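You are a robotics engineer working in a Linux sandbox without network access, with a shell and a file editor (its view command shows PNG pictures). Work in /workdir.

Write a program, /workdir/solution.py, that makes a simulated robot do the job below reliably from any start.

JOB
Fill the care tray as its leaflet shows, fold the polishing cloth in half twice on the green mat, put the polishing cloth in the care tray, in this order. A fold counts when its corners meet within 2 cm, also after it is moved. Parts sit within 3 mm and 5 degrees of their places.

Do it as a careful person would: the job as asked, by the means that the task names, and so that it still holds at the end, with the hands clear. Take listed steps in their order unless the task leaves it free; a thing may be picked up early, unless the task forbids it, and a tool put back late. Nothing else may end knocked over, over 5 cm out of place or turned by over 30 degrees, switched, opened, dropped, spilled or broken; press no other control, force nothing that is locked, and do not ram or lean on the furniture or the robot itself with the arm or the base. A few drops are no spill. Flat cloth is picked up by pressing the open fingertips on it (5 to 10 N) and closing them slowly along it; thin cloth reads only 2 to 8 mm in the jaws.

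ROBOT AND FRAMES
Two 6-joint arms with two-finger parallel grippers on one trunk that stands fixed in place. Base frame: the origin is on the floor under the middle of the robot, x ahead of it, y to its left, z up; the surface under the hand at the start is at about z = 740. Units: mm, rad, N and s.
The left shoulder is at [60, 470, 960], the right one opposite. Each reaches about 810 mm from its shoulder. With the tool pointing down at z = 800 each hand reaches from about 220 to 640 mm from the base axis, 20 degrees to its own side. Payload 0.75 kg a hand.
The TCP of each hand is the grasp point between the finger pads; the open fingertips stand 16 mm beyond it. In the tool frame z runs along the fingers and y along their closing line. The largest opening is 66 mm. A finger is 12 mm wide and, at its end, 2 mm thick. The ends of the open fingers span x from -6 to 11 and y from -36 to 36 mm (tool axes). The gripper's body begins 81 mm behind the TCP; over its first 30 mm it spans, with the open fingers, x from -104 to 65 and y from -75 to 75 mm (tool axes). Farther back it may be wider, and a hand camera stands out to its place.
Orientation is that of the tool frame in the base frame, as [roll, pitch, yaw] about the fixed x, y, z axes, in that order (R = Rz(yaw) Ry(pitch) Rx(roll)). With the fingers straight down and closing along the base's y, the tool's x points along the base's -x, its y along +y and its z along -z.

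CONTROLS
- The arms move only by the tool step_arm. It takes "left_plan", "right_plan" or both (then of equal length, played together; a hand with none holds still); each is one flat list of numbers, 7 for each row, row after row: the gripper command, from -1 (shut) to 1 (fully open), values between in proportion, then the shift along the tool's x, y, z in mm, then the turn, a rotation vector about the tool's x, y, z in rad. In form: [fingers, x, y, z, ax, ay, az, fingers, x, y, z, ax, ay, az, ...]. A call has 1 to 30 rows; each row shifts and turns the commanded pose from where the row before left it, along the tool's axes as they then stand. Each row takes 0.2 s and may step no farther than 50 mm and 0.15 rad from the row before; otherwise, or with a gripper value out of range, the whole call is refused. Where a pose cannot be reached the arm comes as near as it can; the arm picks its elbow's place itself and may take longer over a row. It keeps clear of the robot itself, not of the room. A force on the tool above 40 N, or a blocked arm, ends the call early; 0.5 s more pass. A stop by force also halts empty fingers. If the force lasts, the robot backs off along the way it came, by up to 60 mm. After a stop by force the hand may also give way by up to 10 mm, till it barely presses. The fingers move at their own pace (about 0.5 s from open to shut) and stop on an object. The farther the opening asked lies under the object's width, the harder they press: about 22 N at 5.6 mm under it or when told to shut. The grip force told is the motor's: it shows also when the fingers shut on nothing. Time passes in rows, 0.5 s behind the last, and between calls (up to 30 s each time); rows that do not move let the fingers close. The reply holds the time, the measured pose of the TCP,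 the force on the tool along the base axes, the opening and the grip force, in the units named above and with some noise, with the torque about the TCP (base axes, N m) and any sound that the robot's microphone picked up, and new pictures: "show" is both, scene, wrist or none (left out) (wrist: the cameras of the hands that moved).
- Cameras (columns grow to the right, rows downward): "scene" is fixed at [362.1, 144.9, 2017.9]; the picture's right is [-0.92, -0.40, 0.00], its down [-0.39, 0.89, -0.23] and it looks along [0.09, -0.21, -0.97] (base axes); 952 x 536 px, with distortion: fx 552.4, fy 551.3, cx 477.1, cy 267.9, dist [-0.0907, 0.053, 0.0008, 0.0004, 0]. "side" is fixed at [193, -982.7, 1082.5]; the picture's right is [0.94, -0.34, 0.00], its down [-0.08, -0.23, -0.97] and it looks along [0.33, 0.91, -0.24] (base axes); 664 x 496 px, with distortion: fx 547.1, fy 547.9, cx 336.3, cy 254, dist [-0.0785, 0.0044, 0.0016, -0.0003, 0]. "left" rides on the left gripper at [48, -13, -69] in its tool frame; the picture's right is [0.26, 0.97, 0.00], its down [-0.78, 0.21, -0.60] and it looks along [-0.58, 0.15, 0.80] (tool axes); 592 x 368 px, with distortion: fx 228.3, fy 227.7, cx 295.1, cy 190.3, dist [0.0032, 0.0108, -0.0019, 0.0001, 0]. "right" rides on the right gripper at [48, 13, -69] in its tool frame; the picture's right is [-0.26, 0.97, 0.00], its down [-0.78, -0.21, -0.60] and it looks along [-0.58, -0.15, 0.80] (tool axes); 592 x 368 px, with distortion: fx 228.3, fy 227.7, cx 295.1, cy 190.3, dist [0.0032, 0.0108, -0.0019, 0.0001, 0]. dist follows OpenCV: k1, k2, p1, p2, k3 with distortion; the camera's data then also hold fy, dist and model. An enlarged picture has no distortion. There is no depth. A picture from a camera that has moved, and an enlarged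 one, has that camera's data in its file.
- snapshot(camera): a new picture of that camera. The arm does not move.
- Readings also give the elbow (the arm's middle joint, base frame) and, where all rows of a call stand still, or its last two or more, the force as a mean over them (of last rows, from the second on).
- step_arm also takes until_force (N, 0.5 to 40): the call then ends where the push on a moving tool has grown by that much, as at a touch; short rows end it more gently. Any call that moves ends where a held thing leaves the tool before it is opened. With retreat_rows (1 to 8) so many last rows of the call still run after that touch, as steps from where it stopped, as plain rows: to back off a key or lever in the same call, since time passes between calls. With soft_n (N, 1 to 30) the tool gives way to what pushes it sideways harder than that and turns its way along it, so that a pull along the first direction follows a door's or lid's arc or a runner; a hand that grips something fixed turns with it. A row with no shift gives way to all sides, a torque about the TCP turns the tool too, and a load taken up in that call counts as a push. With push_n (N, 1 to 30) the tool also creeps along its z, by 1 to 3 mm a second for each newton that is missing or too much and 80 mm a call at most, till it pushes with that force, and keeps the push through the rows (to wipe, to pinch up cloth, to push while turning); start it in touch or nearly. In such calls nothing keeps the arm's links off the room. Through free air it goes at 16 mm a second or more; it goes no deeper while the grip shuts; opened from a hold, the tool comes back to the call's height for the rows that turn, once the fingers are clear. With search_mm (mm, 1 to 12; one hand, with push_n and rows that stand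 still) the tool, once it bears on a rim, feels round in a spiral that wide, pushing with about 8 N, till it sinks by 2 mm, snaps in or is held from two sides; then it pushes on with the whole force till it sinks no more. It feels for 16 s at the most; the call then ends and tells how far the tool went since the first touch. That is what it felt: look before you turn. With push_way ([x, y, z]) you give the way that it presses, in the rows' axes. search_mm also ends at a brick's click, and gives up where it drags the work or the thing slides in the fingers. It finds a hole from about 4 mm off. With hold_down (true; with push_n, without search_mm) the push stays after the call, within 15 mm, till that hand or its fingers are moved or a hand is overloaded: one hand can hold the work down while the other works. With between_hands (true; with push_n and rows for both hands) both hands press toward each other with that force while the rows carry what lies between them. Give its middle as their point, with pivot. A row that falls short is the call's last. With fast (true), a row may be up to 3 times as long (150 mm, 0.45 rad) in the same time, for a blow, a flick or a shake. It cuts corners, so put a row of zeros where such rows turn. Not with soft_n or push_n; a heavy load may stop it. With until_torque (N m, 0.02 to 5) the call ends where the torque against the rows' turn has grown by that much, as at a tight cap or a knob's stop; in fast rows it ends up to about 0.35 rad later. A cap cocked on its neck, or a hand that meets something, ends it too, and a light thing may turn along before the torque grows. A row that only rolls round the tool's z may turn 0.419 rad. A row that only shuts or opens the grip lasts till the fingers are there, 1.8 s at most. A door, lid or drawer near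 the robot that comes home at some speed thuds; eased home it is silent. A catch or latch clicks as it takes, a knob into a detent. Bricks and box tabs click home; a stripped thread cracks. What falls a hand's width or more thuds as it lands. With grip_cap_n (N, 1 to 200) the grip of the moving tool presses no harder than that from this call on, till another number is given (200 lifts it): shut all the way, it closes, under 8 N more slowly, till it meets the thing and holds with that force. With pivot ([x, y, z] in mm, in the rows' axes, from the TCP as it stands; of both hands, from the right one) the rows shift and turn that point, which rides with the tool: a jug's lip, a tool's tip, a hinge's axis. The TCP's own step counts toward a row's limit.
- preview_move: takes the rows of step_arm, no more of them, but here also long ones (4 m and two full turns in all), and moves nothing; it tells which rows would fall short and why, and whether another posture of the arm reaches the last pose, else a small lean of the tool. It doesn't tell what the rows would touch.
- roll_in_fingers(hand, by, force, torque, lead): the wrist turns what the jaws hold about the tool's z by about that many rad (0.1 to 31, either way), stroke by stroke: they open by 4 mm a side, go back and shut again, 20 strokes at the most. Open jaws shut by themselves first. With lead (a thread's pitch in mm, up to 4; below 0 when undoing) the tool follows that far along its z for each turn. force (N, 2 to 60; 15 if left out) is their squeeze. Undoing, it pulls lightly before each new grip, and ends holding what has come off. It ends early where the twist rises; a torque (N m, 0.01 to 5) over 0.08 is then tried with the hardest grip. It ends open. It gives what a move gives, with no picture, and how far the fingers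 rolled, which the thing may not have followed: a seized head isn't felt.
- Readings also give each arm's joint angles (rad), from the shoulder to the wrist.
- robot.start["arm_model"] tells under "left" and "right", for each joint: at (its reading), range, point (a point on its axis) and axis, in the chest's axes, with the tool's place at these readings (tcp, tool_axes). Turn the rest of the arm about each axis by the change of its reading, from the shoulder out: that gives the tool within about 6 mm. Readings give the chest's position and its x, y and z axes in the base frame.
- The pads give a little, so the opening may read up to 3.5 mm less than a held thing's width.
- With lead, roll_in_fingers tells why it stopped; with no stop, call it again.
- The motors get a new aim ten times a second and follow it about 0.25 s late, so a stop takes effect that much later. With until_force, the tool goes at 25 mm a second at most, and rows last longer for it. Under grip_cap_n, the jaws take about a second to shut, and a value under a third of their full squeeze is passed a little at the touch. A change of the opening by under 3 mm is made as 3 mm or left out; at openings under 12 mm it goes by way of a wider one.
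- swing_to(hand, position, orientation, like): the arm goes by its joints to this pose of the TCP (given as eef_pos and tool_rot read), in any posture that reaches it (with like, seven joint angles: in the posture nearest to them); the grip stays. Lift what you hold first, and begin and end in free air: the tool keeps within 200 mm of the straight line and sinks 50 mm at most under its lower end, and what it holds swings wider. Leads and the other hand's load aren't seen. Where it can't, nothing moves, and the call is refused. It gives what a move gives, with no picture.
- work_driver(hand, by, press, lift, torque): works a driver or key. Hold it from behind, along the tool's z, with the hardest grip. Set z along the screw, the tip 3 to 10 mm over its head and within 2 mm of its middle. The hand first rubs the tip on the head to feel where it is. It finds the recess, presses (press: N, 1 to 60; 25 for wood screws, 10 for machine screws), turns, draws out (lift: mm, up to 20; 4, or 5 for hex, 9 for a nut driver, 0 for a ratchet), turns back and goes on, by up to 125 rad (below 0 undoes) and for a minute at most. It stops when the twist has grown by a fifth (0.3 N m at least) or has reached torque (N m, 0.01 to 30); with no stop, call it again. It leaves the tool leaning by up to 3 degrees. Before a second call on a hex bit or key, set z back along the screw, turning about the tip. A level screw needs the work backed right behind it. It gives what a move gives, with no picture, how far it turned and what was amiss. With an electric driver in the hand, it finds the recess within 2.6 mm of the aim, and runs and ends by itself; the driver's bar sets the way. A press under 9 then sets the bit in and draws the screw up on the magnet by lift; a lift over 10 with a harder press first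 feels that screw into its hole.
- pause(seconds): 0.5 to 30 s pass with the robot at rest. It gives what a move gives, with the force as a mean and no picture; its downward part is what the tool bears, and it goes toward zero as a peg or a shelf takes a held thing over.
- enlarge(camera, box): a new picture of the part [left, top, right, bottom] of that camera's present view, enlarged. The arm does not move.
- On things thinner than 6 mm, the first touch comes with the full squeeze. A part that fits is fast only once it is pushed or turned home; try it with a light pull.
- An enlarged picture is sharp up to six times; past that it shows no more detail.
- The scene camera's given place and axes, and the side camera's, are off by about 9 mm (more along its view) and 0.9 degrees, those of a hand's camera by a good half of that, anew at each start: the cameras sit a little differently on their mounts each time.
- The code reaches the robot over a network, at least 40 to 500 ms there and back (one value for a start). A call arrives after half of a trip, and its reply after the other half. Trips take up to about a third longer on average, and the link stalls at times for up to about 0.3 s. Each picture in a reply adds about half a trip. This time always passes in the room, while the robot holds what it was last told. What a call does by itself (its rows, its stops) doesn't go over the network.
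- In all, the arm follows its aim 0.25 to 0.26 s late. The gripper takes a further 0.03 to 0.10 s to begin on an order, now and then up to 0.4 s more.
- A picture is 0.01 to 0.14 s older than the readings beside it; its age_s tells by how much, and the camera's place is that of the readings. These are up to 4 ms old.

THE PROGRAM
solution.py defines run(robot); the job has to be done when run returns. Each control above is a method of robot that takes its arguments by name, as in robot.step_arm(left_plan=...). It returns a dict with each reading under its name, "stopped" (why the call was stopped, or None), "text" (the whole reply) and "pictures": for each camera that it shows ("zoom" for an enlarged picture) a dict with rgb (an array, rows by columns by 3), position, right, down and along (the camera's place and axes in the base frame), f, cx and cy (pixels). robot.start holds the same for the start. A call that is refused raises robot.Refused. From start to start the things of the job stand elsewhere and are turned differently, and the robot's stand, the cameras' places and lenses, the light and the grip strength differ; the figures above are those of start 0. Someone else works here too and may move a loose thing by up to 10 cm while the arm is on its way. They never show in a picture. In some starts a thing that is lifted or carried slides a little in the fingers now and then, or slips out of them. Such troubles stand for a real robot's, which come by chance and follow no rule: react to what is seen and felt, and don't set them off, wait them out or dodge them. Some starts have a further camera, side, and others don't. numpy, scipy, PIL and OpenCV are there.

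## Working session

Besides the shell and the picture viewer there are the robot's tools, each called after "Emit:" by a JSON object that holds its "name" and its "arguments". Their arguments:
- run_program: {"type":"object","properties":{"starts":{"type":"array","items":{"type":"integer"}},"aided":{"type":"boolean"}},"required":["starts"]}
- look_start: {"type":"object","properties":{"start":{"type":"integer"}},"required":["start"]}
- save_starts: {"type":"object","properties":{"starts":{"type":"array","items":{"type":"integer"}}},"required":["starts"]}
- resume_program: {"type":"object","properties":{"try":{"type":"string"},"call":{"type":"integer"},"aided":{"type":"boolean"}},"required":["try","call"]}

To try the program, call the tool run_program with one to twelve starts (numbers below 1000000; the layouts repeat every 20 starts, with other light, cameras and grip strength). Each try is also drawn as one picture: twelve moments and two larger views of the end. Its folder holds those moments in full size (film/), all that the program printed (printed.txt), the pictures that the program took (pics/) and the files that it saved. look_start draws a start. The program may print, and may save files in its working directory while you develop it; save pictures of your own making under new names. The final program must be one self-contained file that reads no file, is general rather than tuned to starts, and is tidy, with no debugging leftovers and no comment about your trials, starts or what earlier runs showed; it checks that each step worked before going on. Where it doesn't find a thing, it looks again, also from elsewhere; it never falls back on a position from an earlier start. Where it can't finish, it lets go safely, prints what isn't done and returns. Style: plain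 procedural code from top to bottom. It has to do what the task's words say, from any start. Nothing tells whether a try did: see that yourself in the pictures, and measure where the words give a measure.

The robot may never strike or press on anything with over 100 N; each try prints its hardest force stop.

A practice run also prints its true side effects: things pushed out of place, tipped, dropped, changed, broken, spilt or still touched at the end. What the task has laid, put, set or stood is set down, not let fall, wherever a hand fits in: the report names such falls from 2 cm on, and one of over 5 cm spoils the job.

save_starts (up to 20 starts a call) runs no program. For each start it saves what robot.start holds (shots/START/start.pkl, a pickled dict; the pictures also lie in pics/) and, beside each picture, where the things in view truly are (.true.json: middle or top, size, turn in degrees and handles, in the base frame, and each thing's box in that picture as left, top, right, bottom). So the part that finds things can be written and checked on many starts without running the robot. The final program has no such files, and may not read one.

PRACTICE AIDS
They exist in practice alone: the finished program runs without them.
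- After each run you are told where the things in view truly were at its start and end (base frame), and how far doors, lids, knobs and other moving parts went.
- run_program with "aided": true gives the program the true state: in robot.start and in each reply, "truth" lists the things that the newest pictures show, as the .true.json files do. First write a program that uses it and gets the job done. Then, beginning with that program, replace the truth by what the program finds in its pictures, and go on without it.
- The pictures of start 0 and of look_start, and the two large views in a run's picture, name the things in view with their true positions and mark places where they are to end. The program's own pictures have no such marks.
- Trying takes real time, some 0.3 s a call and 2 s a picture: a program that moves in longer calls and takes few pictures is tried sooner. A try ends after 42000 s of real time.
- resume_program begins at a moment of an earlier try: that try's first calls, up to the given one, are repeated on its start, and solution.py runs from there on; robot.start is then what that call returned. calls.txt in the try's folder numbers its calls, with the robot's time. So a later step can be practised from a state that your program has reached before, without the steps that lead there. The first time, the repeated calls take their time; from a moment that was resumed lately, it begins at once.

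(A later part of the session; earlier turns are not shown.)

```bash
cd /workdir && cat s2_eye.py s3_survey.py
```

```text
# ---------------------------------------------------------------- cameras

def make_view(picture, name):
    """A picture with its lens, in log colours. Its pose has the axes right, down and along."""
    axes = squared_up(np.array([picture["right"], picture["down"], picture["along"]]).T)
    rgb = np.ascontiguousarray(picture["rgb"][:, :, :3])
    log = np.log(cv2.GaussianBlur(rgb.astype(np.float32), (0, 0), 0.7) + 12)
    red, green, blue = np.moveaxis(log, -1, 0)
    return SimpleNamespace(
        name=name, told=frame(picture["position"], axes), pose=None, joints=None,
        focal=np.array([picture["f"], picture.get("fy", picture["f"])]), centre=np.array([picture["cx"], picture["cy"]]),
        dist=np.array(picture.get("dist", np.zeros(5)), float), rgb=rgb, hidden=np.zeros(rgb.shape[:2], bool),
        log=log, likeness={}, tint=np.stack([0.6 * green, red - green, blue - green], -1))


def project(view, points):
    local = (np.asarray(points, float) - view.pose[:3, 3]) @ view.pose[:3, :3]
    x, y = np.moveaxis(local[..., :2] / np.maximum(local[..., 2:], 1e-3), -1, 0)
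    k1, k2, p1, p2, k3 = view.dist
    r = np.minimum(x * x + y * y, 4)
    stretch = 1 + r * (k1 + r * (k2 + r * k3))
    bent = [x * stretch + 2 * p1 * x * y + p2 * (r + 2 * x * x), y * stretch + 2 * p2 * x * y + p1 * (r + 2 * y * y)]
    return np.stack(bent, -1) * view.focal + view.centre


def sample(image, pixels):
    """The image's values at these pixels; NaN outside it."""
    flat = np.clip(pixels, -9, 9999).astype(np.float32).reshape(-1, 2)
    padded = np.resize(flat, (len(flat) // 1000 + 1, 1000, 2))
    values = cv2.remap(image.astype(np.float32, copy=False), padded, None, cv2.INTER_LINEAR,
                       borderMode=cv2.BORDER_CONSTANT, borderValue=(np.nan,) * 4)
    return values.reshape((-1,) + image.shape[2:])[:len(flat)].reshape(pixels.shape[:-1] + image.shape[2:])


def hide(view, points, margin=2):
    """Mark the pixels that a convex body with these corners covers."""
    local = (points - view.pose[:3, 3]) @ view.pose[:3, :3]
    near, far = points[local[:, 2] < 5], points[local[:, 2] >= 5]
    if len(far) < 3:
        return
    share = (local[local[:, 2] >= 5, 2] - 5)[:, None] / (local[local[:, 2] >= 5, 2][:, None] - local[local[:, 2] < 5, 2])
    cut = (far[:, None] + share[..., None] * (near - far[:, None])).reshape(-1, 3)
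    outline = cv2.convexHull(np.clip(project(view, np.vstack([far, cut])), -2e4, 2e4).round().astype(np.int32))
    mask = cv2.fillConvexPoly(np.zeros(view.hidden.shape, np.uint8), outline, 1)
    view.hidden |= cv2.dilate(mask, np.ones((2 * margin + 1,) * 2, np.uint8)) > 0


def finger_blocks(gap):
    """The corners of the convex pieces of both fingers, in the tip frame."""
    levels = [(0, -5, 5, 0, 2), (-43, -22, 15, 4.5, 23), (-52, -26, 21, 5, 27), (-64, -30, 24, 6, 27), (-97, -25, 15, 8, 27)]
    rings = [np.array([(x, gap / 2 + y, z) for x in level[:2] for y in level[2:]]) for z, *level in levels]
    return [np.vstack(pair) * [1, side, 1] for side in (1, -1) for pair in zip(rings, rings[1:])]


def place_view(w, view):
    if view.name == "scene":
        view.pose = nudged(view.told, w.state[SCENE])
    else:
        view.pose = true_pose(w, view.name, view.joints) @ w.arms[view.name].lens


def loosen(w, hand, kept):
    """Keep only this share of the arm's passing error, which the model of its joints leaves out."""
    slack = np.arange(UNKNOWNS)[ARM[hand]][18:]
    w.state[slack] *= kept
    w.spread[slack] *= kept
    w.spread[:, slack] *= kept
    w.spread[slack, slack] += (1 - kept ** 2) * SLACK_SPREAD ** 2


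def look(w, name, around=None):
    """A new picture from that camera; enlarged on the points `around`, if given."""
    if around is None:
        view = make_view(call(w, "snapshot", camera=name)["pictures"][name], name)
    else:
        whole = w.lenses[name]
        whole.joints = None
        place_view(w, whole)
        pixels, size = project(whole, around), np.array(whole.rgb.shape[1::-1])
        half = size / 2 * np.clip((np.ptp(pixels, axis=0) / size).max(), 1 / 6, 0.9)
        middle = np.clip((pixels.min(0) + pixels.max(0)) / 2, half, size - half)
        box = [float(value) for value in np.r_[middle - half, middle + half]]
        view = make_view(call(w, "enlarge", camera=name, box=box)["pictures"]["zoom"], name)
    if name == "scene":
        place_view(w, view)
        return view
    arm, view.joints = w.arms[name], read_joints(w, name)
    pose = chain(arm, view.joints)[0]
    if arm.last_look is not None:
        travel = difference(pose, arm.last_look)
        loosen(w, name, np.exp(-np.linalg.norm(travel[:3]) / 150 - np.linalg.norm(travel[3:]) - 0.01))
    arm.last_look = pose
    place_view(w, view)
    for block in finger_blocks(w.reading[name + "_finger_gap"]):
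        hide(view, carry(view.pose @ np.linalg.inv(arm.lens), block), int(2 + view.focal[0] / 200))
    return view


# ---------------------------------------------------------------- edges
# An outline is an array of rows: a point on an edge, the way along the edge, the way inward.

def straight(start, end, inward, count):
    start, end = np.array(start, float), np.array(end, float)
    points = start + (end - start) * ((np.arange(count) + 1) / (count + 1))[:, None]
    return np.stack(np.broadcast_arrays(points, unit(end - start), np.array(inward, float)), 1)


def oblong(middle, half, count):
    corners = np.array(middle, float) + np.array([(1, 1, 0), (-1, 1, 0), (-1, -1, 0), (1, -1, 0)]) * [*half, 0]
    return np.vstack([straight(a, b, np.cross(UP, unit(b - a)), count) for a, b in zip(corners, np.roll(corners, -1, 0))])


def ring(middle, radius, count):
    outward = np.array([heading(angle) for angle in np.arange(count) * 2 * np.pi / count])
    return np.stack([middle + radius * outward, np.cross(UP, outward), -outward], 1)


def carry_outline(pose, outline):
    return outline @ pose[:3, :3].T + np.array([1, 0, 0])[:, None] * pose[:3, 3]


def find_edges(view, shade, outline, reach, least):
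    """Search across an outline for the largest rise of `shade` toward its inside.

    A shade of several channels is searched for the largest change. Returns the pixels found,
    the normals there, and which rows were found and which could be seen at all."""
    points = outline[:, 0]
    pixels = project(view, points)
    along = unit(project(view, points + 0.1 * outline[:, 1]) - pixels)
    normals = along[:, ::-1] * [-1, 1]
    normals *= np.sign(((project(view, points + 0.1 * outline[:, 2]) - pixels) * normals).sum(1))[:, None]
    width = 4 + int(min(reach, 16) / 4)
    offsets = np.arange(-int(2 * reach) - width, int(2 * reach) + width + 1) / 2
    line = pixels[:, None] + offsets[:, None] * normals[:, None]
    masked = np.where(view.hidden.reshape(view.hidden.shape + (1,) * (shade.ndim - 2)), np.float32(np.nan), shade)
    profile = sum(sample(masked, line + k * along[:, None]) for k in (-1, 0, 1)) / 3
    taps = np.arange(-width, width + 1)
    kernel = taps * np.exp(-2.0 * (taps / width) ** 2)
    rise = np.lib.stride_tricks.sliding_window_view(profile, len(kernel), axis=1) @ (kernel / kernel[taps > 0].sum())
    rise = np.nan_to_num(np.linalg.norm(rise, axis=2) if rise.ndim == 3 else rise, nan=-9)
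    rows, best = np.arange(len(points)), np.clip(rise.argmax(1), 1, rise.shape[1] - 2)
    before, peak, after = (rise[rows, best + k] for k in (-1, 0, 1))
    visible = (rise[:, rise.shape[1] // 2] > -9) & ((points - view.pose[:3, 3]) @ view.pose[:3, 2] > 20)
    found = (peak > least) & (peak >= np.maximum(before, after)) & (np.minimum(before, after) > -9)
    across = offsets[best + width] + 0.25 * (before - after) / np.minimum(before - 2 * peak + after, -1e-9) * found
    return pixels + across[:, None] * normals, normals, found, visible


def edge_slopes(view, points, normals):
    """How many pixels an edge moves across itself for each mm that its point moves."""
    pixels = project(view, points)
    return np.stack([((project(view, points + 0.1 * axis) - pixels) * normals).sum(1) for axis in np.eye(3)], 1) * 10


def twist_slopes(slopes, points, origin):
    return np.hstack([slopes, np.cross(points - origin, slopes)])


def robust_step(slopes, misses, scale, stiffness, offset):
    """One Gauss-Newton step that gives little weight to large misses, and the new stiffness."""
    weights = 1 / (1 + (misses / scale) ** 2) ** 2 / max(scale, 0.8) ** 2
    stiffer = stiffness + slopes.T @ (slopes * weights[:, None])
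    return np.linalg.solve(stiffer, slopes.T @ (weights * misses) - stiffness @ offset), stiffer


def reaches(first):
    """Search widths in pixels, shrinking from the first one."""
    return [first * 0.6 ** k for k in range(12) if first * 0.6 ** k > 3] + [3, 2]


# ---------------------------------------------------------------- calibration on mat and tray

def bench_z(w):
    return w.state[2]


def mat_pose(w):
    return frame(w.state[:3], turn(UP * w.state[3]))


def tray_pose(w):
    return frame([*w.state[4:6], bench_z(w)], turn(UP * w.state[6]))


def hole_pose(w, name):
    """The pose of that part when it sits in its hole."""
    return tray_pose(w) @ frame((*PARTS[name]["hole"], INSERT_TOP - HOLE_DEPTH))


def hole_outline(name):
    part = PARTS[name]
    middle = np.array([*part["hole"], INSERT_TOP])
    if "box" in part:
        return oblong(middle, np.add(part["box"], CLEARANCE), 6)
    return ring(middle, part["width"] / 2 + CLEARANCE, 12 + round(part["width"] / 2))


def rim_outline(eye):
    """Where the tray's red walls end, for a camera at `eye` in the tray's frame."""
    foot, top = (oblong(UP * height, TRAY_HALF, 30) for height in (0, TRAY_TOP))
    inner = oblong(UP * TRAY_TOP, np.subtract(TRAY_HALF, TRAY_WALL), 30) * [[1], [1], [-1]]
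    facing = ((eye - top[:, 0]) * top[:, 2]).sum(1) < 0
    return np.vstack([foot[facing], inner[facing], top[~facing]])


def landmark_edges(w, view, kind, reach):
    """The found edges of the mat, the tray's rim or its empty holes: points, pixels, normals, number in sight."""
    red, green, blue = np.moveaxis(view.log, -1, 0)
    if kind == "mat":
        outline = carry_outline(mat_pose(w), oblong(UP * MAT_TOP, MAT_HALF, 60))
        outline = outline[unit(view.pose[:3, 3] - outline[:, 0])[:, 2] > 0.42]
        shade = np.where(red - blue > 0.25, np.float32(np.nan), green - 0.3 * red - 0.7 * blue)
    elif kind == "rim":
        outline = carry_outline(tray_pose(w), rim_outline(carry(np.linalg.inv(tray_pose(w)), view.pose[:3, 3])))
        shade = red - green
    else:
        outline = carry_outline(tray_pose(w), np.vstack([hole_outline(name) for name in PARTS if name not in w.seated]))
        shade = -(red + green) / 2
    pixels, normals, found, visible = find_edges(view, shade, outline, reach, 0.05)
    return outline[found, 0], pixels[found], normals[found], visible.sum()


def calibrate(w, view, kinds, reach):
    """Refine the unknowns on one picture. Keeps them as they were if its edges do not fit."""
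    before, stiffness = w.state.copy(), np.linalg.inv(w.spread)
    for width in reaches(reach):
        edges = [landmark_edges(w, view, kind, width) for kind in kinds]
        local = [carry(np.linalg.inv(mat_pose(w) if kind == "mat" else tray_pose(w)), found[0])
                 for kind, found in zip(kinds, edges)]
        for scale in (width, width / 2, width / 3):
            rows, misses = [], []
            for kind, own, (_, pixels, normals, _) in zip(kinds, local, edges):
                pose = mat_pose(w) if kind == "mat" else tray_pose(w)
                points = carry(pose, own)
                slopes, row = edge_slopes(view, points, normals), np.zeros((len(points), UNKNOWNS))
                row[:, [0, 1, 2, 3] if kind == "mat" else [4, 5, 2, 6]] = \
                    twist_slopes(slopes, points, pose[:3, 3])[:, [0, 1, 2, 5]]
                if view.name == "scene":
                    row[:, SCENE] = -twist_slopes(slopes, points, view.pose[:3, 3])
                else:
                    tip = (view.pose @ np.linalg.inv(w.arms[view.name].lens))[:3, 3]
                    row[:, ARM[view.name]] = -twist_slopes(slopes, points, tip) @ error_twists(w, view.name, view.joints)
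                rows.append(row)
                misses.append(((pixels - project(view, points)) * normals).sum(1))
            misses = np.concatenate(misses)
            step, stiffer = robust_step(np.vstack(rows), misses, scale, stiffness, w.state - before)
            w.state = w.state + step
            place_view(w, view)
    good, visible = (np.abs(misses) < (1.6 if "rim" in kinds else 0.9)).sum(), sum(found[3] for found in edges)
    if good < 12 or good < 0.5 * visible:
        w.state = before
        place_view(w, view)
        return False
    w.spread = np.linalg.inv(stiffer)
    w.parts.update({name: hole_pose(w, name) for name in w.seated})
    return True


def find_lens(w, hand):
    """Find where the hand's camera sits from the open fingertips, seen against a bright ground."""
    arm, outline = w.arms[hand], []
    for side in (1, -1):
        y = w.reading[hand + "_finger_gap"] / 2
        outline += [straight((5, y * side, 0), (-5, y * side, 0), (0, 0.3 * side, -1), 14),
                    straight((5, (y + 1.8) * side, 0), (7.6, (y + 7.6) * side, -13), (-1, 0, 0), 14),
                    straight((-5, y * side, 0), (-9.8, (y + 1.4) * side, -13), (0, side, 0), 14)]
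    outline, told = np.vstack(outline), arm.lens
    view = look(w, hand, carry(true_pose(w, hand), [(x, y, 0) for x in (-28, 28) for y in (-58, 58)]))
    view.hidden[:] = False
    view.pose = told
    shade = np.exp(view.log[..., 0]) / -255
    shifts = np.mgrid[-21:22:1.5, -21:22:1.5, -21:22:1.5].reshape(3, -1).T
    inward = unit(np.cross(outline[:, 0] - told[:3, 3], outline[:, 1]))
    inward *= 1.2 * np.sign((inward * outline[:, 2]).sum(1))[:, None]
    contrast = np.nan_to_num(sample(shade, project(view, outline[:, 0] + inward - shifts[:, None]))
                             - sample(shade, project(view, outline[:, 0] - inward - shifts[:, None])))
    view.pose = shifted(told, shifts[np.minimum(contrast, 0.3).sum(1).argmax()])
    stiffness = np.diag(1 / np.r_[[7.0] * 3, np.radians([0.35] * 3)] ** 2)
    for width in reaches(9):
        pixels, normals, found, _ = find_edges(view, shade, outline, width, 0.08)
        points, pixels, normals = outline[found, 0], pixels[found], normals[found]
        for scale in (width, width / 2):
            misses = ((pixels - project(view, points)) * normals).sum(1)
            slopes = -twist_slopes(edge_slopes(view, points, normals), points, view.pose[:3, 3])
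            view.pose = nudged(view.pose, robust_step(slopes, misses, scale, stiffness, difference(view.pose, told))[0])
    if (np.abs(misses) < 1).sum() < 0.7 * len(outline):
        return False
    arm.lens = view.pose
    return True


# ---------------------------------------------------------------- finding the bench

def begin(robot):
    """Everything that the program knows: the arms, the cameras, and the unknowns with their spread."""
    start = robot.start
    w = SimpleNamespace(robot=robot, reading=start, arms={hand: make_arm(start, hand) for hand in HANDS},
                        lenses={name: make_view(start["pictures"][name], name) for name in ("scene",) + HANDS},
                        state=np.zeros(UNKNOWNS), seated=[], parts={}, casts={}, misses=[])
    arm_spread = np.r_[np.radians([1.2, 1.0, 1.0, 2.0, 2.0, 2.0, 0.4, 0.4, 0.4]), [1.5] * 6, np.radians([0.5] * 3), SLACK_SPREAD]
    w.spread = np.diag(np.r_[40, 40, 2, 0.1, 40, 40, 0.1, [8] * 3, np.radians([0.8] * 3), arm_spread, arm_spread] ** 2)
    w.state[2] = BENCH_Z
    for hand in HANDS:
        w.arms[hand].lens = np.linalg.inv(read_pose(w, hand)) @ w.lenses[hand].told
    return w


def ground_grid(middle, half, step, height):
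    """Points of a level grid: rows run along x, columns along y."""
    xs, ys = (np.arange(-half[k], half[k] + step / 2, step) + middle[k] for k in (0, 1))
    return np.stack(np.broadcast_arrays(xs[:, None], ys[None], float(height)), -1)


def colours_at(view, points):
    """Log colours at these points; NaN where they are hidden or out of the picture."""
    return sample(np.where(view.hidden[..., None], np.float32(np.nan), view.log), project(view, points))


def is_yellow(colours):
    red, green, blue = np.moveaxis(colours, -1, 0)
    return (green - blue > 0.42) & (np.abs(red - green - 0.1) < 0.2) & (green - blue > 2.2 * (red - green))


def largest_patch(mask):
    labels, count = ndimage.label(mask)
    return labels == 1 + np.bincount(labels.ravel())[1:].argmax() if count else mask


def find_mat(w, view):
    grid = ground_grid((500, 0), (400, 700), 4, bench_z(w))
    colours = colours_at(view, grid)
    red, green, blue = np.moveaxis(ndimage.uniform_filter(np.nan_to_num(colours), (3, 3, 1)), -1, 0)
    patch = 2 * green - red - blue > 0.17
    patch = largest_patch(ndimage.binary_opening(ndimage.binary_closing(patch, iterations=2), iterations=5))
    if patch.sum() * 16 < 2.8 * np.prod(MAT_HALF):
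        return False
    middle, _, angle = cv2.minAreaRect(grid[patch][:, :2].astype(np.float32))
    w.state[[0, 1, 3]] = *middle, wrap(np.radians(angle), np.pi / 2)
    found = calibrate(w, view, ["mat"], 8)
    learn_cast(w, view)
    return found


def find_tray(w, view):
    """Match the tray's red rim, tan insert and white bay."""
    step, best = 4, (0, None, None)
    grid = ground_grid((480, -250), (450, 650), step, bench_z(w) + INSERT_TOP)
    red, green, blue = np.moveaxis(np.nan_to_num(colours_at(view, grid)), -1, 0)
    seen = np.stack([red - green > 0.24, (red - blue > 0.25) & (red - green < 0.27) & (green - blue < 0.55),
                     (np.abs(red - blue) < 0.22) & (green > np.median(green[green > 0]) + 0.5)], -1).astype(np.float32)
    local = ground_grid((0, 0), (200, 200), step, 0)
    for yaw in np.radians(np.arange(-180, 180, 5)):
        x, y, _ = np.moveaxis(local @ turn(UP * yaw), -1, 0)
        inset = np.minimum(TRAY_HALF[0] - np.abs(x), TRAY_HALF[1] - np.abs(y))
        zones = np.stack([(inset > -3) & (inset < 9), (inset > 9) & (x < -50), (inset > 14) & (x > -40)], -1)
        match = cv2.matchTemplate(seen, (zones / zones.sum((0, 1))).astype(np.float32), cv2.TM_CCORR)
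        if match.max() > best[0]:
            best = match.max(), np.add(np.unravel_index(match.argmax(), match.shape), len(local) // 2), yaw
    if best[0] < 1.7:
        return False
    before = w.state.copy(), w.spread.copy()
    w.state[4:7] = *grid[tuple(best[1])][:2], best[2]
    w.spread[TRAY], w.spread[:, TRAY] = 0, 0
    if follow_tray(w, 8.0):
        return True
    w.state, w.spread = before
    return False


def follow_tray(w, doubt=3.0):
    """Fit the tray's rim in an enlarged picture, allowing for a shift of about that many mm."""
    w.spread[TRAY, TRAY] += np.diag([doubt, doubt, doubt / 130]) ** 2
    view = look(w, "scene", carry(tray_pose(w), oblong(UP * TRAY_TOP, np.add(TRAY_HALF, 25), 2)[:, 0]))
    return calibrate(w, view, ["rim"], (doubt + 3) * pixels_per_mm(view, tray_pose(w)[:3, 3]))


def track_tray(w):
    """Make sure of the tray where it was, or else find it anew."""
    before = w.state[4:6].copy()
    followed = follow_tray(w)
    return followed and np.linalg.norm(w.state[4:6] - before) < 2.5 or find_tray(w, look(w, "scene")) or followed


def go_high(w, hand, goal, height=170.0, stride=40.0):
    """Go to a pose by way of free air above the things on the bench."""
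    here, level = true_pose(w, hand), bench_z(w) + height
    path = [shifted(pose, UP * (level - pose[2, 3])) for pose in (here, goal) if pose[2, 3] < level - 5]
    return glide(w, {hand: path + [goal]}, stride)


def calibrate_arm(w, hand):
    """Look at the fingertips over the cloth, then at the mat and tray from several postures."""
    side, arm = SIDE[hand], w.arms[hand]

    def over_mat(x, y, height, yaw, lean, side_lean=0):
        axes = hand_axes(*np.radians([-side * yaw, lean, side * side_lean]))
        return frame(carry(mat_pose(w), (x, side * y, height)), axes)

    for x, y, lean in [(-80, 40, 12), (-60, 60, 22), (-110, 20, 25), (-90, 80, 30), (-100, 0, 35)]:
        if within_reach(w, hand, over_mat(x, y, 90, 35, lean)):
            go_high(w, hand, over_mat(x, y, 90, 35, lean))
            if find_lens(w, hand):
                break
    else:
        raise Stuck(f"the {hand} fingertips could not be made out")
    postures = [(-170, 90, 150, 0, 0), (-140, 40, 110, 50, 15), (-170, 110, 210, -20, 10, 10), (-110, 200, 150, 80, 0),
                (-190, 260, 170, 25, -5, -10), (-60, 300, 160, 120, -5), (-40, 200, 170, 35, 22), (-200, 330, 150, 55, 8),
                (-150, 230, 150, -15, 0), (-10, 330, 190, 75, 5, -15)]
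    fitted = 0
    for posture in postures:
        if within_reach(w, hand, over_mat(*posture)):
            go_high(w, hand, over_mat(*posture), 140)
            kinds = ["mat", "holes"] if hand == "right" and fitted >= 2 else ["mat"]
            view = look(w, hand)
            fitted += calibrate(w, view, kinds, [36, 14, 8, 5][min(fitted, 3)])
            if fitted == 2:
                learn_cast(w, view)
    if fitted < 4:
        raise Stuck(f"the {hand} camera could not make out the mat")


def survey(w):
    glide(w, {hand: [park_pose(w, hand)] for hand in HANDS}, 45, {hand: OPEN for hand in HANDS})
    for finder, thing in ((find_mat, "green mat"), (find_tray, "care tray")):
        for attempt in range(4):
            if finder(w, look(w, "scene")):
                break
            aside = np.array([-40.0, 40.0, 20.0]) * (attempt + 1)
            glide(w, {hand: [shifted(park_pose(w, hand), aside * [1, SIDE[hand], 1])] for hand in HANDS})
        else:
            raise Stuck(f"the {thing} was not found")
    for hand in HANDS:
        calibrate_arm(w, hand)
        go_high(w, hand, park_pose(w, hand))
```

```bash
cd /workdir && cat s6_cloth.py s7_run.py
```

```text
# ---------------------------------------------------------------- seeing the cloth

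def cloth_points(w, view, middle, half, step):
    """The points of a level grid that the cloth covers in this picture."""
    grid = ground_grid(middle, half, step, bench_z(w) + CLOTH_TOP)
    patch = ndimage.binary_opening(is_yellow(colours_at(view, grid)), np.ones((3, 3)))
    return grid[ndimage.binary_fill_holes(largest_patch(ndimage.binary_closing(patch, iterations=round(5 / step))))]


def cloth_outline(w, middle, half):
    """The corners of the cloth within this part of the bench (near left, near right, far right, far left), and its points."""
    points = cloth_points(w, look(w, "scene", ground_grid(middle, half, 20, middle[2]).reshape(-1, 3)), middle, half, 0.7)
    if len(points) < 3000:
        raise Setback("the cloth was not found")
    yaw = wrap(np.radians(cv2.minAreaRect(points[:, :2].astype(np.float32))[2]), np.pi / 2)
    corners = np.array([points[(points @ heading(yaw + np.radians(angle))).argmax()] for angle in (135, -135, -45, 45)])
    note('   cloth', carry(np.linalg.inv(mat_pose(w)), corners)[:, :2].round().astype(int).tolist(), 'area', round(len(points) * 0.49 / 100))
    return corners, points


def see_cloth(w):
    """Find the whole cloth, with both hands out of the way."""
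    for hand in HANDS:
        park(w, hand)
    points = cloth_points(w, look(w, "scene"), mat_pose(w)[:3, 3], (350, 600), 3)
    if len(points) < 300:
        raise Setback("the cloth was not found")
    return cloth_outline(w, (points.min(0) + points.max(0)) / 2, np.ptp(points, axis=0)[:2] / 2 + 25)


def cloth_shape(w, corners, points):
    """How far the work on the cloth has come, going by its outline."""
    share = len(points) * 0.7 ** 2 / CLOTH_SIZE ** 2
    width, depth = (np.linalg.norm(corners[[0, 2]] - corners[others], axis=1).mean() / CLOTH_SIZE for others in ([1, 3], [3, 1]))
    in_tray = carry(np.linalg.inv(tray_pose(w)), points)
    if share > 0.8:
        return "flat"
    if 0.4 < share < 0.6 and width > 0.88 and depth < 0.62:
        return "folded once"
    if 0.18 < share < 0.34 and max(width, depth) < 0.65:
        inside = (np.abs(in_tray[:, :2]) < np.add(TRAY_HALF, 3)).all(1) & (in_tray[:, 0] > INSERT_END - 10)
        return "in the tray" if inside.mean() > 0.97 else "folded twice"
    return "rumpled"


def check_unmoved(w, points):
    """Make sure that no cloth shows outside the place where it was seen."""
    grid = ground_grid((points.min(0) + points.max(0)) / 2, np.ptp(points, axis=0)[:2] / 2 + 50, 2, points[0, 2])
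    yellow = grid[ndimage.binary_opening(is_yellow(colours_at(look(w, "scene", grid[::10, ::10].reshape(-1, 3)), grid)), np.ones((3, 3)))]
    outside = (cKDTree(points[::7]).query(yellow)[0] > 7).sum() * 2 ** 2
    note('   outside', outside)
    if outside > 600:
        raise Setback("the cloth has been moved")


def on_outline(points, spot, inward):
    """This spot, moved along `inward` onto the mat at the cloth's outermost edge."""
    near = points[np.abs((points - spot) @ np.cross(UP, inward)) < 10]
    return spot + inward * ((near - spot) @ inward).min() + UP * (MAT_TOP - CLOTH_TOP)


# ---------------------------------------------------------------- gripping the cloth

def can_follow(w, hand, poses, gap):
    """Whether the arm can pass through these poses with the hand's body clear of everything."""
    points = hand_points(gap)
    body = points[points[:, 2] < -20]
    way = [nudged(a, difference(b, a) * share) for a, b in zip(poses, poses[1:]) for share in np.linspace(0, 1, 2 + int(np.linalg.norm(difference(b, a)[:3]) / 15))]
    return (within_reach(w, hand, poses[0]) and all(reach_to_spare(w, hand, pose, True) > 12 for pose in way)
            and all(room_around(w, carry(pose, body)) > 7 for pose in way[::2]))


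def pressing(w, hand, force):
    """The options for pressing down, and a little toward the shoulder, or the soft arm would skid outward."""
    pose = true_pose(w, hand)
    way = unit(-UP - 0.45 * heading(bearing(pose[:3, 3] - w.arms[hand].shoulder))) @ pose[:3, :3]
    return dict(push_n=force, push_way=[float(value) for value in way])


def hover(w, hand, pose, opening):
    w.arms[hand].gap, above = opening, shifted(pose, UP * 18)
    if np.linalg.norm(difference(above, true_pose(w, hand))[:3]) > 8:
        travel(w, hand, above)


def land(w, hand, pose):
    """Bring the hovering fingertips down on this pose till they touch, and again if they are off it."""
    aim = pose
    for attempt in range(4):
        if attempt:
            glide(w, {hand: [shifted(true_pose(w, hand), UP * 35), shifted(aim, UP * 18)]}, 8)
        glide(w, {hand: [shifted(aim, UP * 7)]}, 4)
        glide(w, {hand: [shifted(aim, -UP * 5)]}, 3, until_force=4)
        miss = (true_pose(w, hand) - pose)[:3, 3] * [1, 1, 0]
        note('   land', hand, (miss @ pose[:3, :2]).round(1))
        if (np.abs(miss @ pose[:3, :2]) < (3.5, 2.2)).all():
            return
        aim = shifted(aim, -0.6 * miss)


def shut_on_cloth(w, hand, thickest):
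    """Ease the push, so that the fingers can slide, and shut them. Returns whether they hold cloth as they should."""
    arm = w.arms[hand]
    set_gap(w, {hand: [arm.gap] * 3 + [0, 0]}, **pressing(w, hand, 1.0))
    if w.reading[hand + "_finger_force"] < 15:
        note('   weak', w.reading[hand + "_finger_gap"], w.reading[hand + "_finger_force"])
        set_gap(w, {hand: [w.reading[hand + "_finger_gap"] + 4.5, 0, 0]})
    note('   shut', w.reading[hand + "_finger_gap"], round(w.reading[hand + '_finger_force']))
    if not 1.2 < w.reading[hand + "_finger_gap"] < thickest:
        set_gap(w, {hand: [30, 30]})
        return False
    arm.load, arm.trail = w.reading[hand + "_finger_gap"], [true_pose(w, hand)]
    return True


def pinch(w, hand, pose):
    """Press the open fingertips on flat cloth and close them slowly along it."""
    for opening in PINCH_OPENINGS:
        hover(w, hand, pose, opening)
        land(w, hand, pose)
        gaps = closing(opening, 14)
        play(w, {hand: [true_pose(w, hand)] * len(gaps)}, {hand: gaps}, **pressing(w, hand, 9.0))
        if shut_on_cloth(w, hand, 5.5):
            _ridge(w, hand)
            return
    raise Setback(f"the {hand} hand did not get the cloth")


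def fingertips(w, hand, inward):
    """The outer and the inner fingertip."""
    tips = carry(true_pose(w, hand), [(0, side * w.reading[hand + "_finger_gap"] / 2, 0) for side in (1, -1)])
    return tips[np.argsort(tips @ inward)]


def rocked(pin, inward, axes, gap, climb):
    """The pose with the inner fingertip at `pin`, and by `climb` higher than the outer one."""
    tilt = turn(np.cross(inward, UP) * np.arcsin(climb / gap))
    return frame(pin - tilt @ inward * gap / 2, tilt @ axes)


def closing(first, last):
    """Openings from the first to the last, in steps that the gripper does not leave out."""
    return np.linspace(first, last, 1 + int((first - last) / 3.3))


def rock(w, hand, inward, floor, steps, force):
    """While pressing, close toward the inner fingertip, with the outer one at the height `floor`.

    A step gives the opening, how much higher the inner tip is, and how far it is aimed inward.
    Returns the height at which the outer tip ends."""
    outer, inner = fingertips(w, hand, inward)
    level = turn(np.cross(UP, inward) * np.arcsin(unit(inner - outer)[2])) @ true_pose(w, hand)[:3, :3]
    track = [rocked(np.r_[inner[:2], floor + climb] + inward * ahead, inward, level, gap, climb) for gap, climb, ahead in steps]
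    play(w, {hand: track}, {hand: [step[0] for step in steps]}, **pressing(w, hand, force))
    return fingertips(w, hand, inward)[0, 2]


def scoop_pose(edge, inward, axes, layers, opening):
    """The pose in which a scoop at this point of the lowest layer's edge begins, with the inner fingertip down."""
    return rocked(edge + inward * (SCOOP_DEPTH + 3.5) + UP * LAYER * layers, inward, axes, opening, LAYER * layers - 2.5)


def scoop(w, hand, points, edge, inward, axes, layers, opening):
    """Take all layers at their edge, and lift it a little.

    The inner fingertip feels how thick they are. The outer one slides along the mat up to them.
    Then the inner one pins them, so that they rise into a ridge, and comes off before the fingers shut on that."""
    hover(w, hand, scoop_pose(edge, inward, axes, layers, opening), opening)
    check_unmoved(w, points)
    land(w, hand, scoop_pose(edge, inward, axes, layers, opening))
    where = lambda tag: note('  ', tag, ((fingertips(w, hand, inward) - edge) @ inward).round(1), (fingertips(w, hand, inward)[:, 2] - bench_z(w) - MAT_TOP).round(1), w.reading[hand + '_force'][2]) or _close(w, hand)
    set_gap(w, {hand: [opening] * 5}, **pressing(w, hand, 3.5))
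    where('felt')
    top, thick, clear = fingertips(w, hand, inward)[1, 2], LAYER * layers, 6.0
    floor = rock(w, hand, inward, top - thick, [(gap, clear, 0) for gap in [*closing(opening, SCOOP_DEPTH), SCOOP_DEPTH]], 3.5)
    thick, slack = np.clip(top - floor, 0.6 * thick, 1.6 * thick), 0.3 * layers - 0.8
    where(f'jog {top - floor:.1f}')
    lack = np.clip(SCOOP_DEPTH - (fingertips(w, hand, inward)[1] - edge) @ inward, -5, 4)
    lack *= abs(lack) > 1.5
    gaps = [SCOOP_DEPTH + 2 * lack] * 2 + list(closing(SCOOP_DEPTH + 2 * lack, 14.6)) + [14.6]
    steps = [(gap, thick + np.interp(gap, (14.6, 18, 25), (2.5, 0.9 + slack, slack)), lack + np.clip(1.5 * k - 3, 0, 3)) for k, gap in enumerate(gaps)]
    rock(w, hand, inward, floor, [(gaps[0], clear, lack)] + steps, 9.0)
    where('swept')
    if not shut_on_cloth(w, hand, 3 + 2.75 * layers):
        raise Setback(f"the {hand} hand did not get the cloth")
    _close(w, hand)
    glide(w, {hand: [shifted(true_pose(w, hand), UP * 15 + inward * 4)]}, 8)
    note('   lifted', w.reading[hand + '_finger_gap'], round(w.reading[hand + '_finger_force']))


def release(w, paths, opening):
    """Open the fingers only a little, so that the layers stay, and take them away through these poses."""
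    set_gap(w, {hand: np.linspace(opening / 2.7, opening, 4) for hand in paths})
    glide(w, paths, 12)


def put_cloth_back(w):
    """Each hand that still holds the cloth goes back the way that it came, and lets go."""
    holders = [hand for hand in HANDS if w.arms[hand].load and not w.arms[hand].holds]
    if holders:
        count = min(len(w.arms[hand].trail) for hand in holders)
        try:
            glide(w, {hand: w.arms[hand].trail[:0:-1][:count - 1] + [shifted(w.arms[hand].trail[0], UP * 5)] for hand in holders}, 12)
        finally:
            release(w, {hand: [true_pose(w, hand) @ frame(UP * -40)] for hand in holders}, 26)


# ---------------------------------------------------------------- folding

def first_way(w, hand, grip, half, offset):
    """The price of the least leaning poses by which a hand takes its end of the middle line to the front, and these."""
    side = SIDE[hand]
    for price, first, last in sorted((abs(first - 20) + abs(last - 20) + abs(first - last), first, last)
                                     for first in range(16, 45, 4) for last in range(4, 29, 4)):
        poses = [mat_pose(w) @ frame(offset + (x, side * (half - ease), z), turn([0, -np.radians(tilt), 0]) @ hand_axes(
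            -side * np.pi / 2, np.radians(np.interp(x, (-60, 10), (last, first))))) for x, z, tilt, ease in FIRST_FOLD]
        poses = [grip @ frame(0, turn([0, -np.radians(first), 0]))] + poses[:-1] + [poses[-2] @ frame(UP * -35), poses[-1]]
        if can_follow(w, hand, poses, 30):
            return price, poses
    return np.inf, None


def plan_first_fold(w, corners):
    """Each hand's poses for the first fold, placed so that the later steps are within reach too."""
    middles = {"left": corners[[0, 3]].mean(0), "right": corners[[1, 2]].mean(0)}
    across, leftward = unit(middles["left"] - middles["right"]), mat_pose(w)[:3, 1]
    size = np.linalg.norm(corners[[0, 1]] - corners[[3, 2]], axis=1).mean()
    grips = {hand: frame(middles[hand] - side * PINCH_INSET * across, hand_axes(bearing(-side * across))) for hand, side in SIDE.items()}
    best = (np.inf, None)
    for shift in (10, 20, 0, -10, -20):
        offset = np.array([max(-10, NEAREST_CREASE - w.state[0] - FIRST_FOLD[-2][0]), shift, 0])
        middle = carry(mat_pose(w), offset + (FIRST_FOLD[-2][0] + 56, 0, MAT_TOP))
        later = second_way(w, middle + leftward * 144, -leftward, 288)[0] + 2 * np.degrees(stowing_way(w, middle - leftward * 144, leftward, 0, SCOOP_OPENING)[0])
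        if later < best[0]:
            ways = {hand: first_way(w, hand, grips[hand], size / 2 - PINCH_INSET + 5, offset) for hand in HANDS}
            price = later + sum(price for price, _ in ways.values()) + abs(shift - 14) / 2
            note('   plan', offset, round(later, 1), [price for price, _ in ways.values()])
            best = min(best, (price, {hand: poses for hand, (_, poses) in ways.items()}), key=lambda plan: plan[0])
    if best[1] is None:
        raise Stuck("the cloth is out of reach")
    return best[1]


def fold_first(w, corners, points):
    """Pinch both ends of the middle line, lift till the halves hang together, and lay them down toward the robot."""
    ways = plan_first_fold(w, corners)
    for hand in HANDS:
        hover(w, hand, ways[hand][0], PINCH_OPENINGS[0])
    check_unmoved(w, points)
    for hand in HANDS:
        pinch(w, hand, ways[hand][0])
    glide(w, {hand: [shifted(true_pose(w, hand), UP * 90), ways[hand][1]] for hand in HANDS}, 15)
    note('   hang', np.linalg.norm((true_pose(w, 'left') - true_pose(w, 'right'))[:3, 3]).round(1), [w.reading[h + k] for h in HANDS for k in ('_finger_gap', '_finger_force')])
    _hang(w)
    glide(w, {hand: ways[hand][1:6] for hand in HANDS}, 12)
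    glide(w, {hand: ways[hand][6:7] for hand in HANDS})
    release(w, {hand: [true_pose(w, hand) @ frame(UP * -35), ways[hand][-1]] for hand in HANDS}, 22)


def folding_poses(w, goal, inward, lean, tilt):
    """Poses that carry the gripped edge over to the point `goal` of the other one. The last two unroll the hem."""
    steps = [(243, 40, 0.15), (203, 78, 0.35), (153, 105, 0.55), (98, 72, 0.8), (45, 18, 1), (24, 38, 1), (9, 53, 1)]
    return [frame(goal - back * inward + UP * z, hand_axes(bearing(inward) + np.pi / 2, *np.radians([lean, -tilt * share])))
            for back, z, share in steps]


def second_way(w, edge, inward, length):
    """The best way to fold this edge of the strip over: its price, hand, lean, tilt, and how far the strip is first pulled back."""
    ways = [(1.5 * lean + abs(tilt + 12) + pull / 10, hand, lean, tilt, pull) for lean in (0, 6, 12, 18, 24, 30)
            for hand, tilts, pulls in (("left", range(0, 37, 6), (0, 30, 60, 90)), ("right", (-12, 0, 12), (0,))) for tilt in tilts for pull in pulls]
    for price, hand, lean, tilt, pull in sorted(ways):
        first = scoop_pose(edge, inward, hand_axes(bearing(inward) + np.pi / 2, np.radians(lean)), 2, SCOOP_OPENING)
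        last = rocked(edge + inward * 40, inward, hand_axes(bearing(inward) + np.pi / 2, np.radians(lean)), 14.6, 4.5)
        goal = edge + (length - pull) * inward
        swept = carry(frame(edge - inward * pull + UP * 10, first[:3, :3]), [(x, 0, 0) for x in range(-80, 81, 20)])
        if (within_reach(w, "right", frame(goal, hand_axes(0.0))) or not pull) and (not pull or room_around(w, swept) > 10) and can_follow(
                w, hand, [first, last] + folding_poses(w, goal, inward, lean, tilt), 50):
            return price, hand, lean, tilt, pull
    return np.inf, None, 0, 0, 0


def fold_second(w, corners, points):
    """Scoop up the middle of the left edge, both layers, and carry it over to the right one."""
    inward = unit(corners[2] - corners[3])
    edge, goal = on_outline(points, corners[[0, 3]].mean(0), inward), on_outline(points, corners[[1, 2]].mean(0), -inward)
    _, hand, lean, tilt, pull = second_way(w, edge, inward, (goal - edge) @ inward)
    if hand is None:
        raise Stuck("the folded cloth is out of reach")
    note('fold 2:', hand, 'lean', lean, 'tilt', tilt, 'pull', pull, 'length', round((goal - edge) @ inward))
    scoop(w, hand, points, edge, inward, hand_axes(bearing(inward) + np.pi / 2, np.radians(lean)), 2, SCOOP_OPENING)
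    aside = (true_pose(w, hand)[:3, 3] - edge) @ np.cross(UP, inward)
    if pull:
        glide(w, {hand: [shifted(true_pose(w, hand), -inward * pull - UP * 3)]}, 10)
        corners, points = cloth_outline(w, goal - inward * (pull + 40), (100, 90))
        inward = unit((corners[[1, 2]].mean(0) + aside * np.cross(UP, inward) - true_pose(w, hand)[:3, 3]) * [1, 1, 0])
        before, goal = goal, on_outline(points, corners[[1, 2]].mean(0), -inward)
        note('   pulled', (goal - before).round(), 'yaw', np.degrees(bearing(inward)).round(1), 'taut', ((goal - true_pose(w, hand)[:3, 3]) @ inward).round(1)); _judge(w, 'FOLD1')
    w.lower_edge = goal, -inward
    poses = folding_poses(w, goal + aside * np.cross(UP, inward), inward, lean, tilt)
    glide(w, {hand: poses[:-2]}, 12)
    note('   laid', (true_pose(w, hand) - poses[-3])[:3, 3].round(), w.reading[hand + '_finger_gap'])
    set_gap(w, {hand: np.linspace(12, 32, 4)})
    glide(w, {hand: poses[-2:]}, 12)


def stowing_way(w, edge, inward, aside, opening):
    """The least lean with which the right hand can take the folded cloth to the bay, and its poses."""
    yaw = bearing(inward) - np.pi / 2
    lifts = [(45, 45, 12), (65, 100, 15), (60, 160, 15)]
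    steps = [(55, 160, 15), (58, 112, 17), (26, 80, 20), (-12, 56, 22), (-46, 38, 22)]
    for lean in np.radians([0, 6, 12, 18, 24, 30, 38]):
        poses = [scoop_pose(edge, inward, hand_axes(yaw, lean), 4, opening)] + [
            frame(edge + along * inward + UP * z, hand_axes(yaw, lean, np.radians(tilt))) for along, z, tilt in lifts] + [
            tray_pose(w) @ frame((BAY_MIDDLE[0] + aside, y, TRAY_FLOOR + z), hand_axes(0, lean, np.radians(tilt))) for y, z, tilt in steps]
        if can_follow(w, "right", poses[:4], opening) and can_follow(w, "right", poses[3:], 32):
            return lean, poses
    return np.inf, None


def stow_cloth(w, corners, points):
    """Scoop up all four layers at their open side, let them hang over the bay and lay them down in it."""
    hand, (edge, inward) = "right", w.lower_edge
    overhang = (edge - on_outline(points, edge, inward)) @ inward if np.linalg.norm(edge + 75 * inward - corners.mean(0)) < 25 else np.inf
    if not -4 < overhang < 30:
        inward = unit(corners[[0, 3]].mean(0) - corners[[1, 2]].mean(0))
        edge, overhang = on_outline(points, corners[[1, 2]].mean(0), inward), 0.0
    opening, aside = min(OPEN, SCOOP_OPENING + max(0, overhang - 3)), (edge - corners.mean(0)) @ np.cross(inward, UP)
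    see_tray(w)
    lean, poses = stowing_way(w, edge, inward, aside, opening)
    if poses is None:
        raise Stuck("the folded cloth is out of reach")
    note('carry: lean', np.degrees(lean).round(), 'overhang', round(overhang, 1))
    planned = tray_pose(w)
    scoop(w, hand, points, edge, inward, hand_axes(bearing(inward) - np.pi / 2, lean), 4, opening)
    glide(w, {hand: poses[1:4]}, 15)
    track_tray(w)
    note('   tray', difference(tray_pose(w), planned)[[0, 1, 5]] * [1, 1, 57])
    poses = [tray_pose(w) @ np.linalg.inv(planned) @ pose for pose in poses]
    glide(w, {hand: poses[4:5]}, 15)
    note('   over', w.reading[hand + '_finger_gap'])
    glide(w, {hand: poses[5:]}, 10)
    release(w, {hand: [true_pose(w, hand) @ frame(UP * -60)]}, 32)


def change_cloth(w, work, before, after):
    """Do this work on the cloth, if it has the shape for it, and see what has come of it."""
    corners, points = see_cloth(w)
    if cloth_shape(w, corners, points) == before:
        try:
            work(w, corners, points)
        finally:
            put_cloth_back(w)
        corners, points = see_cloth(w)
    shape = cloth_shape(w, corners, points)
    _judge(w, {'folded once': 'FOLD1', 'folded twice': 'FOLD2', 'in the tray': 'BAY'}[after])
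    if shape == before:
        raise Setback(f"the cloth is still {before}")
    if shape != after:
        raise Stuck(f"the cloth is {shape} instead of {after}")
# ---------------------------------------------------------------- the job

def persist(w, step, *arguments, tries=8):
    """Repeat a step after each setback, that often at the most."""
    for attempt in range(tries):
        try:
            for hand in HANDS if attempt else ():
                rise(w, hand, 130)
            return step(w, *arguments)
        except Setback as setback:
            print(f"Trying again: {setback}.")
            note('SETBACK', setback, len(w.robot.log))
    raise Stuck(f"a step failed {tries} times")


def clear_hands(w):
    """Set down what a hand still holds, and take both hands away."""
    for hand in HANDS:
        name = w.arms[hand].holds
        if name:
            set_down(w, hand, standing_places(name, relay_spot(w, name)))
        park(w, hand)


def run(robot):
    w = begin(robot)
    steps = [("finding the mat and the tray", survey)]
    steps += [(f"putting the {name} in the tray", bring_to_tray, name) for name in PARTS]
    steps += [("folding the cloth once", change_cloth, fold_first, "flat", "folded once"),
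              ("folding it a second time", change_cloth, fold_second, "folded once", "folded twice"),
              ("putting it in the tray", change_cloth, stow_cloth, "folded twice", "in the tray")]
    for index, (_, *step) in enumerate(steps):
        try:
            persist(w, *step)
        except (Stuck, robot.Refused) as trouble:
            print(f"Stopped: {trouble}. Not done: {', '.join(step[0] for step in steps[index:])}.")
            try:
                persist(w, clear_hands, tries=3)
            except (Stuck, robot.Refused) as trouble:
                print(f"The hands could not be taken away: {trouble}.")
            return
    print("The parts and the folded cloth are in the tray.")
```

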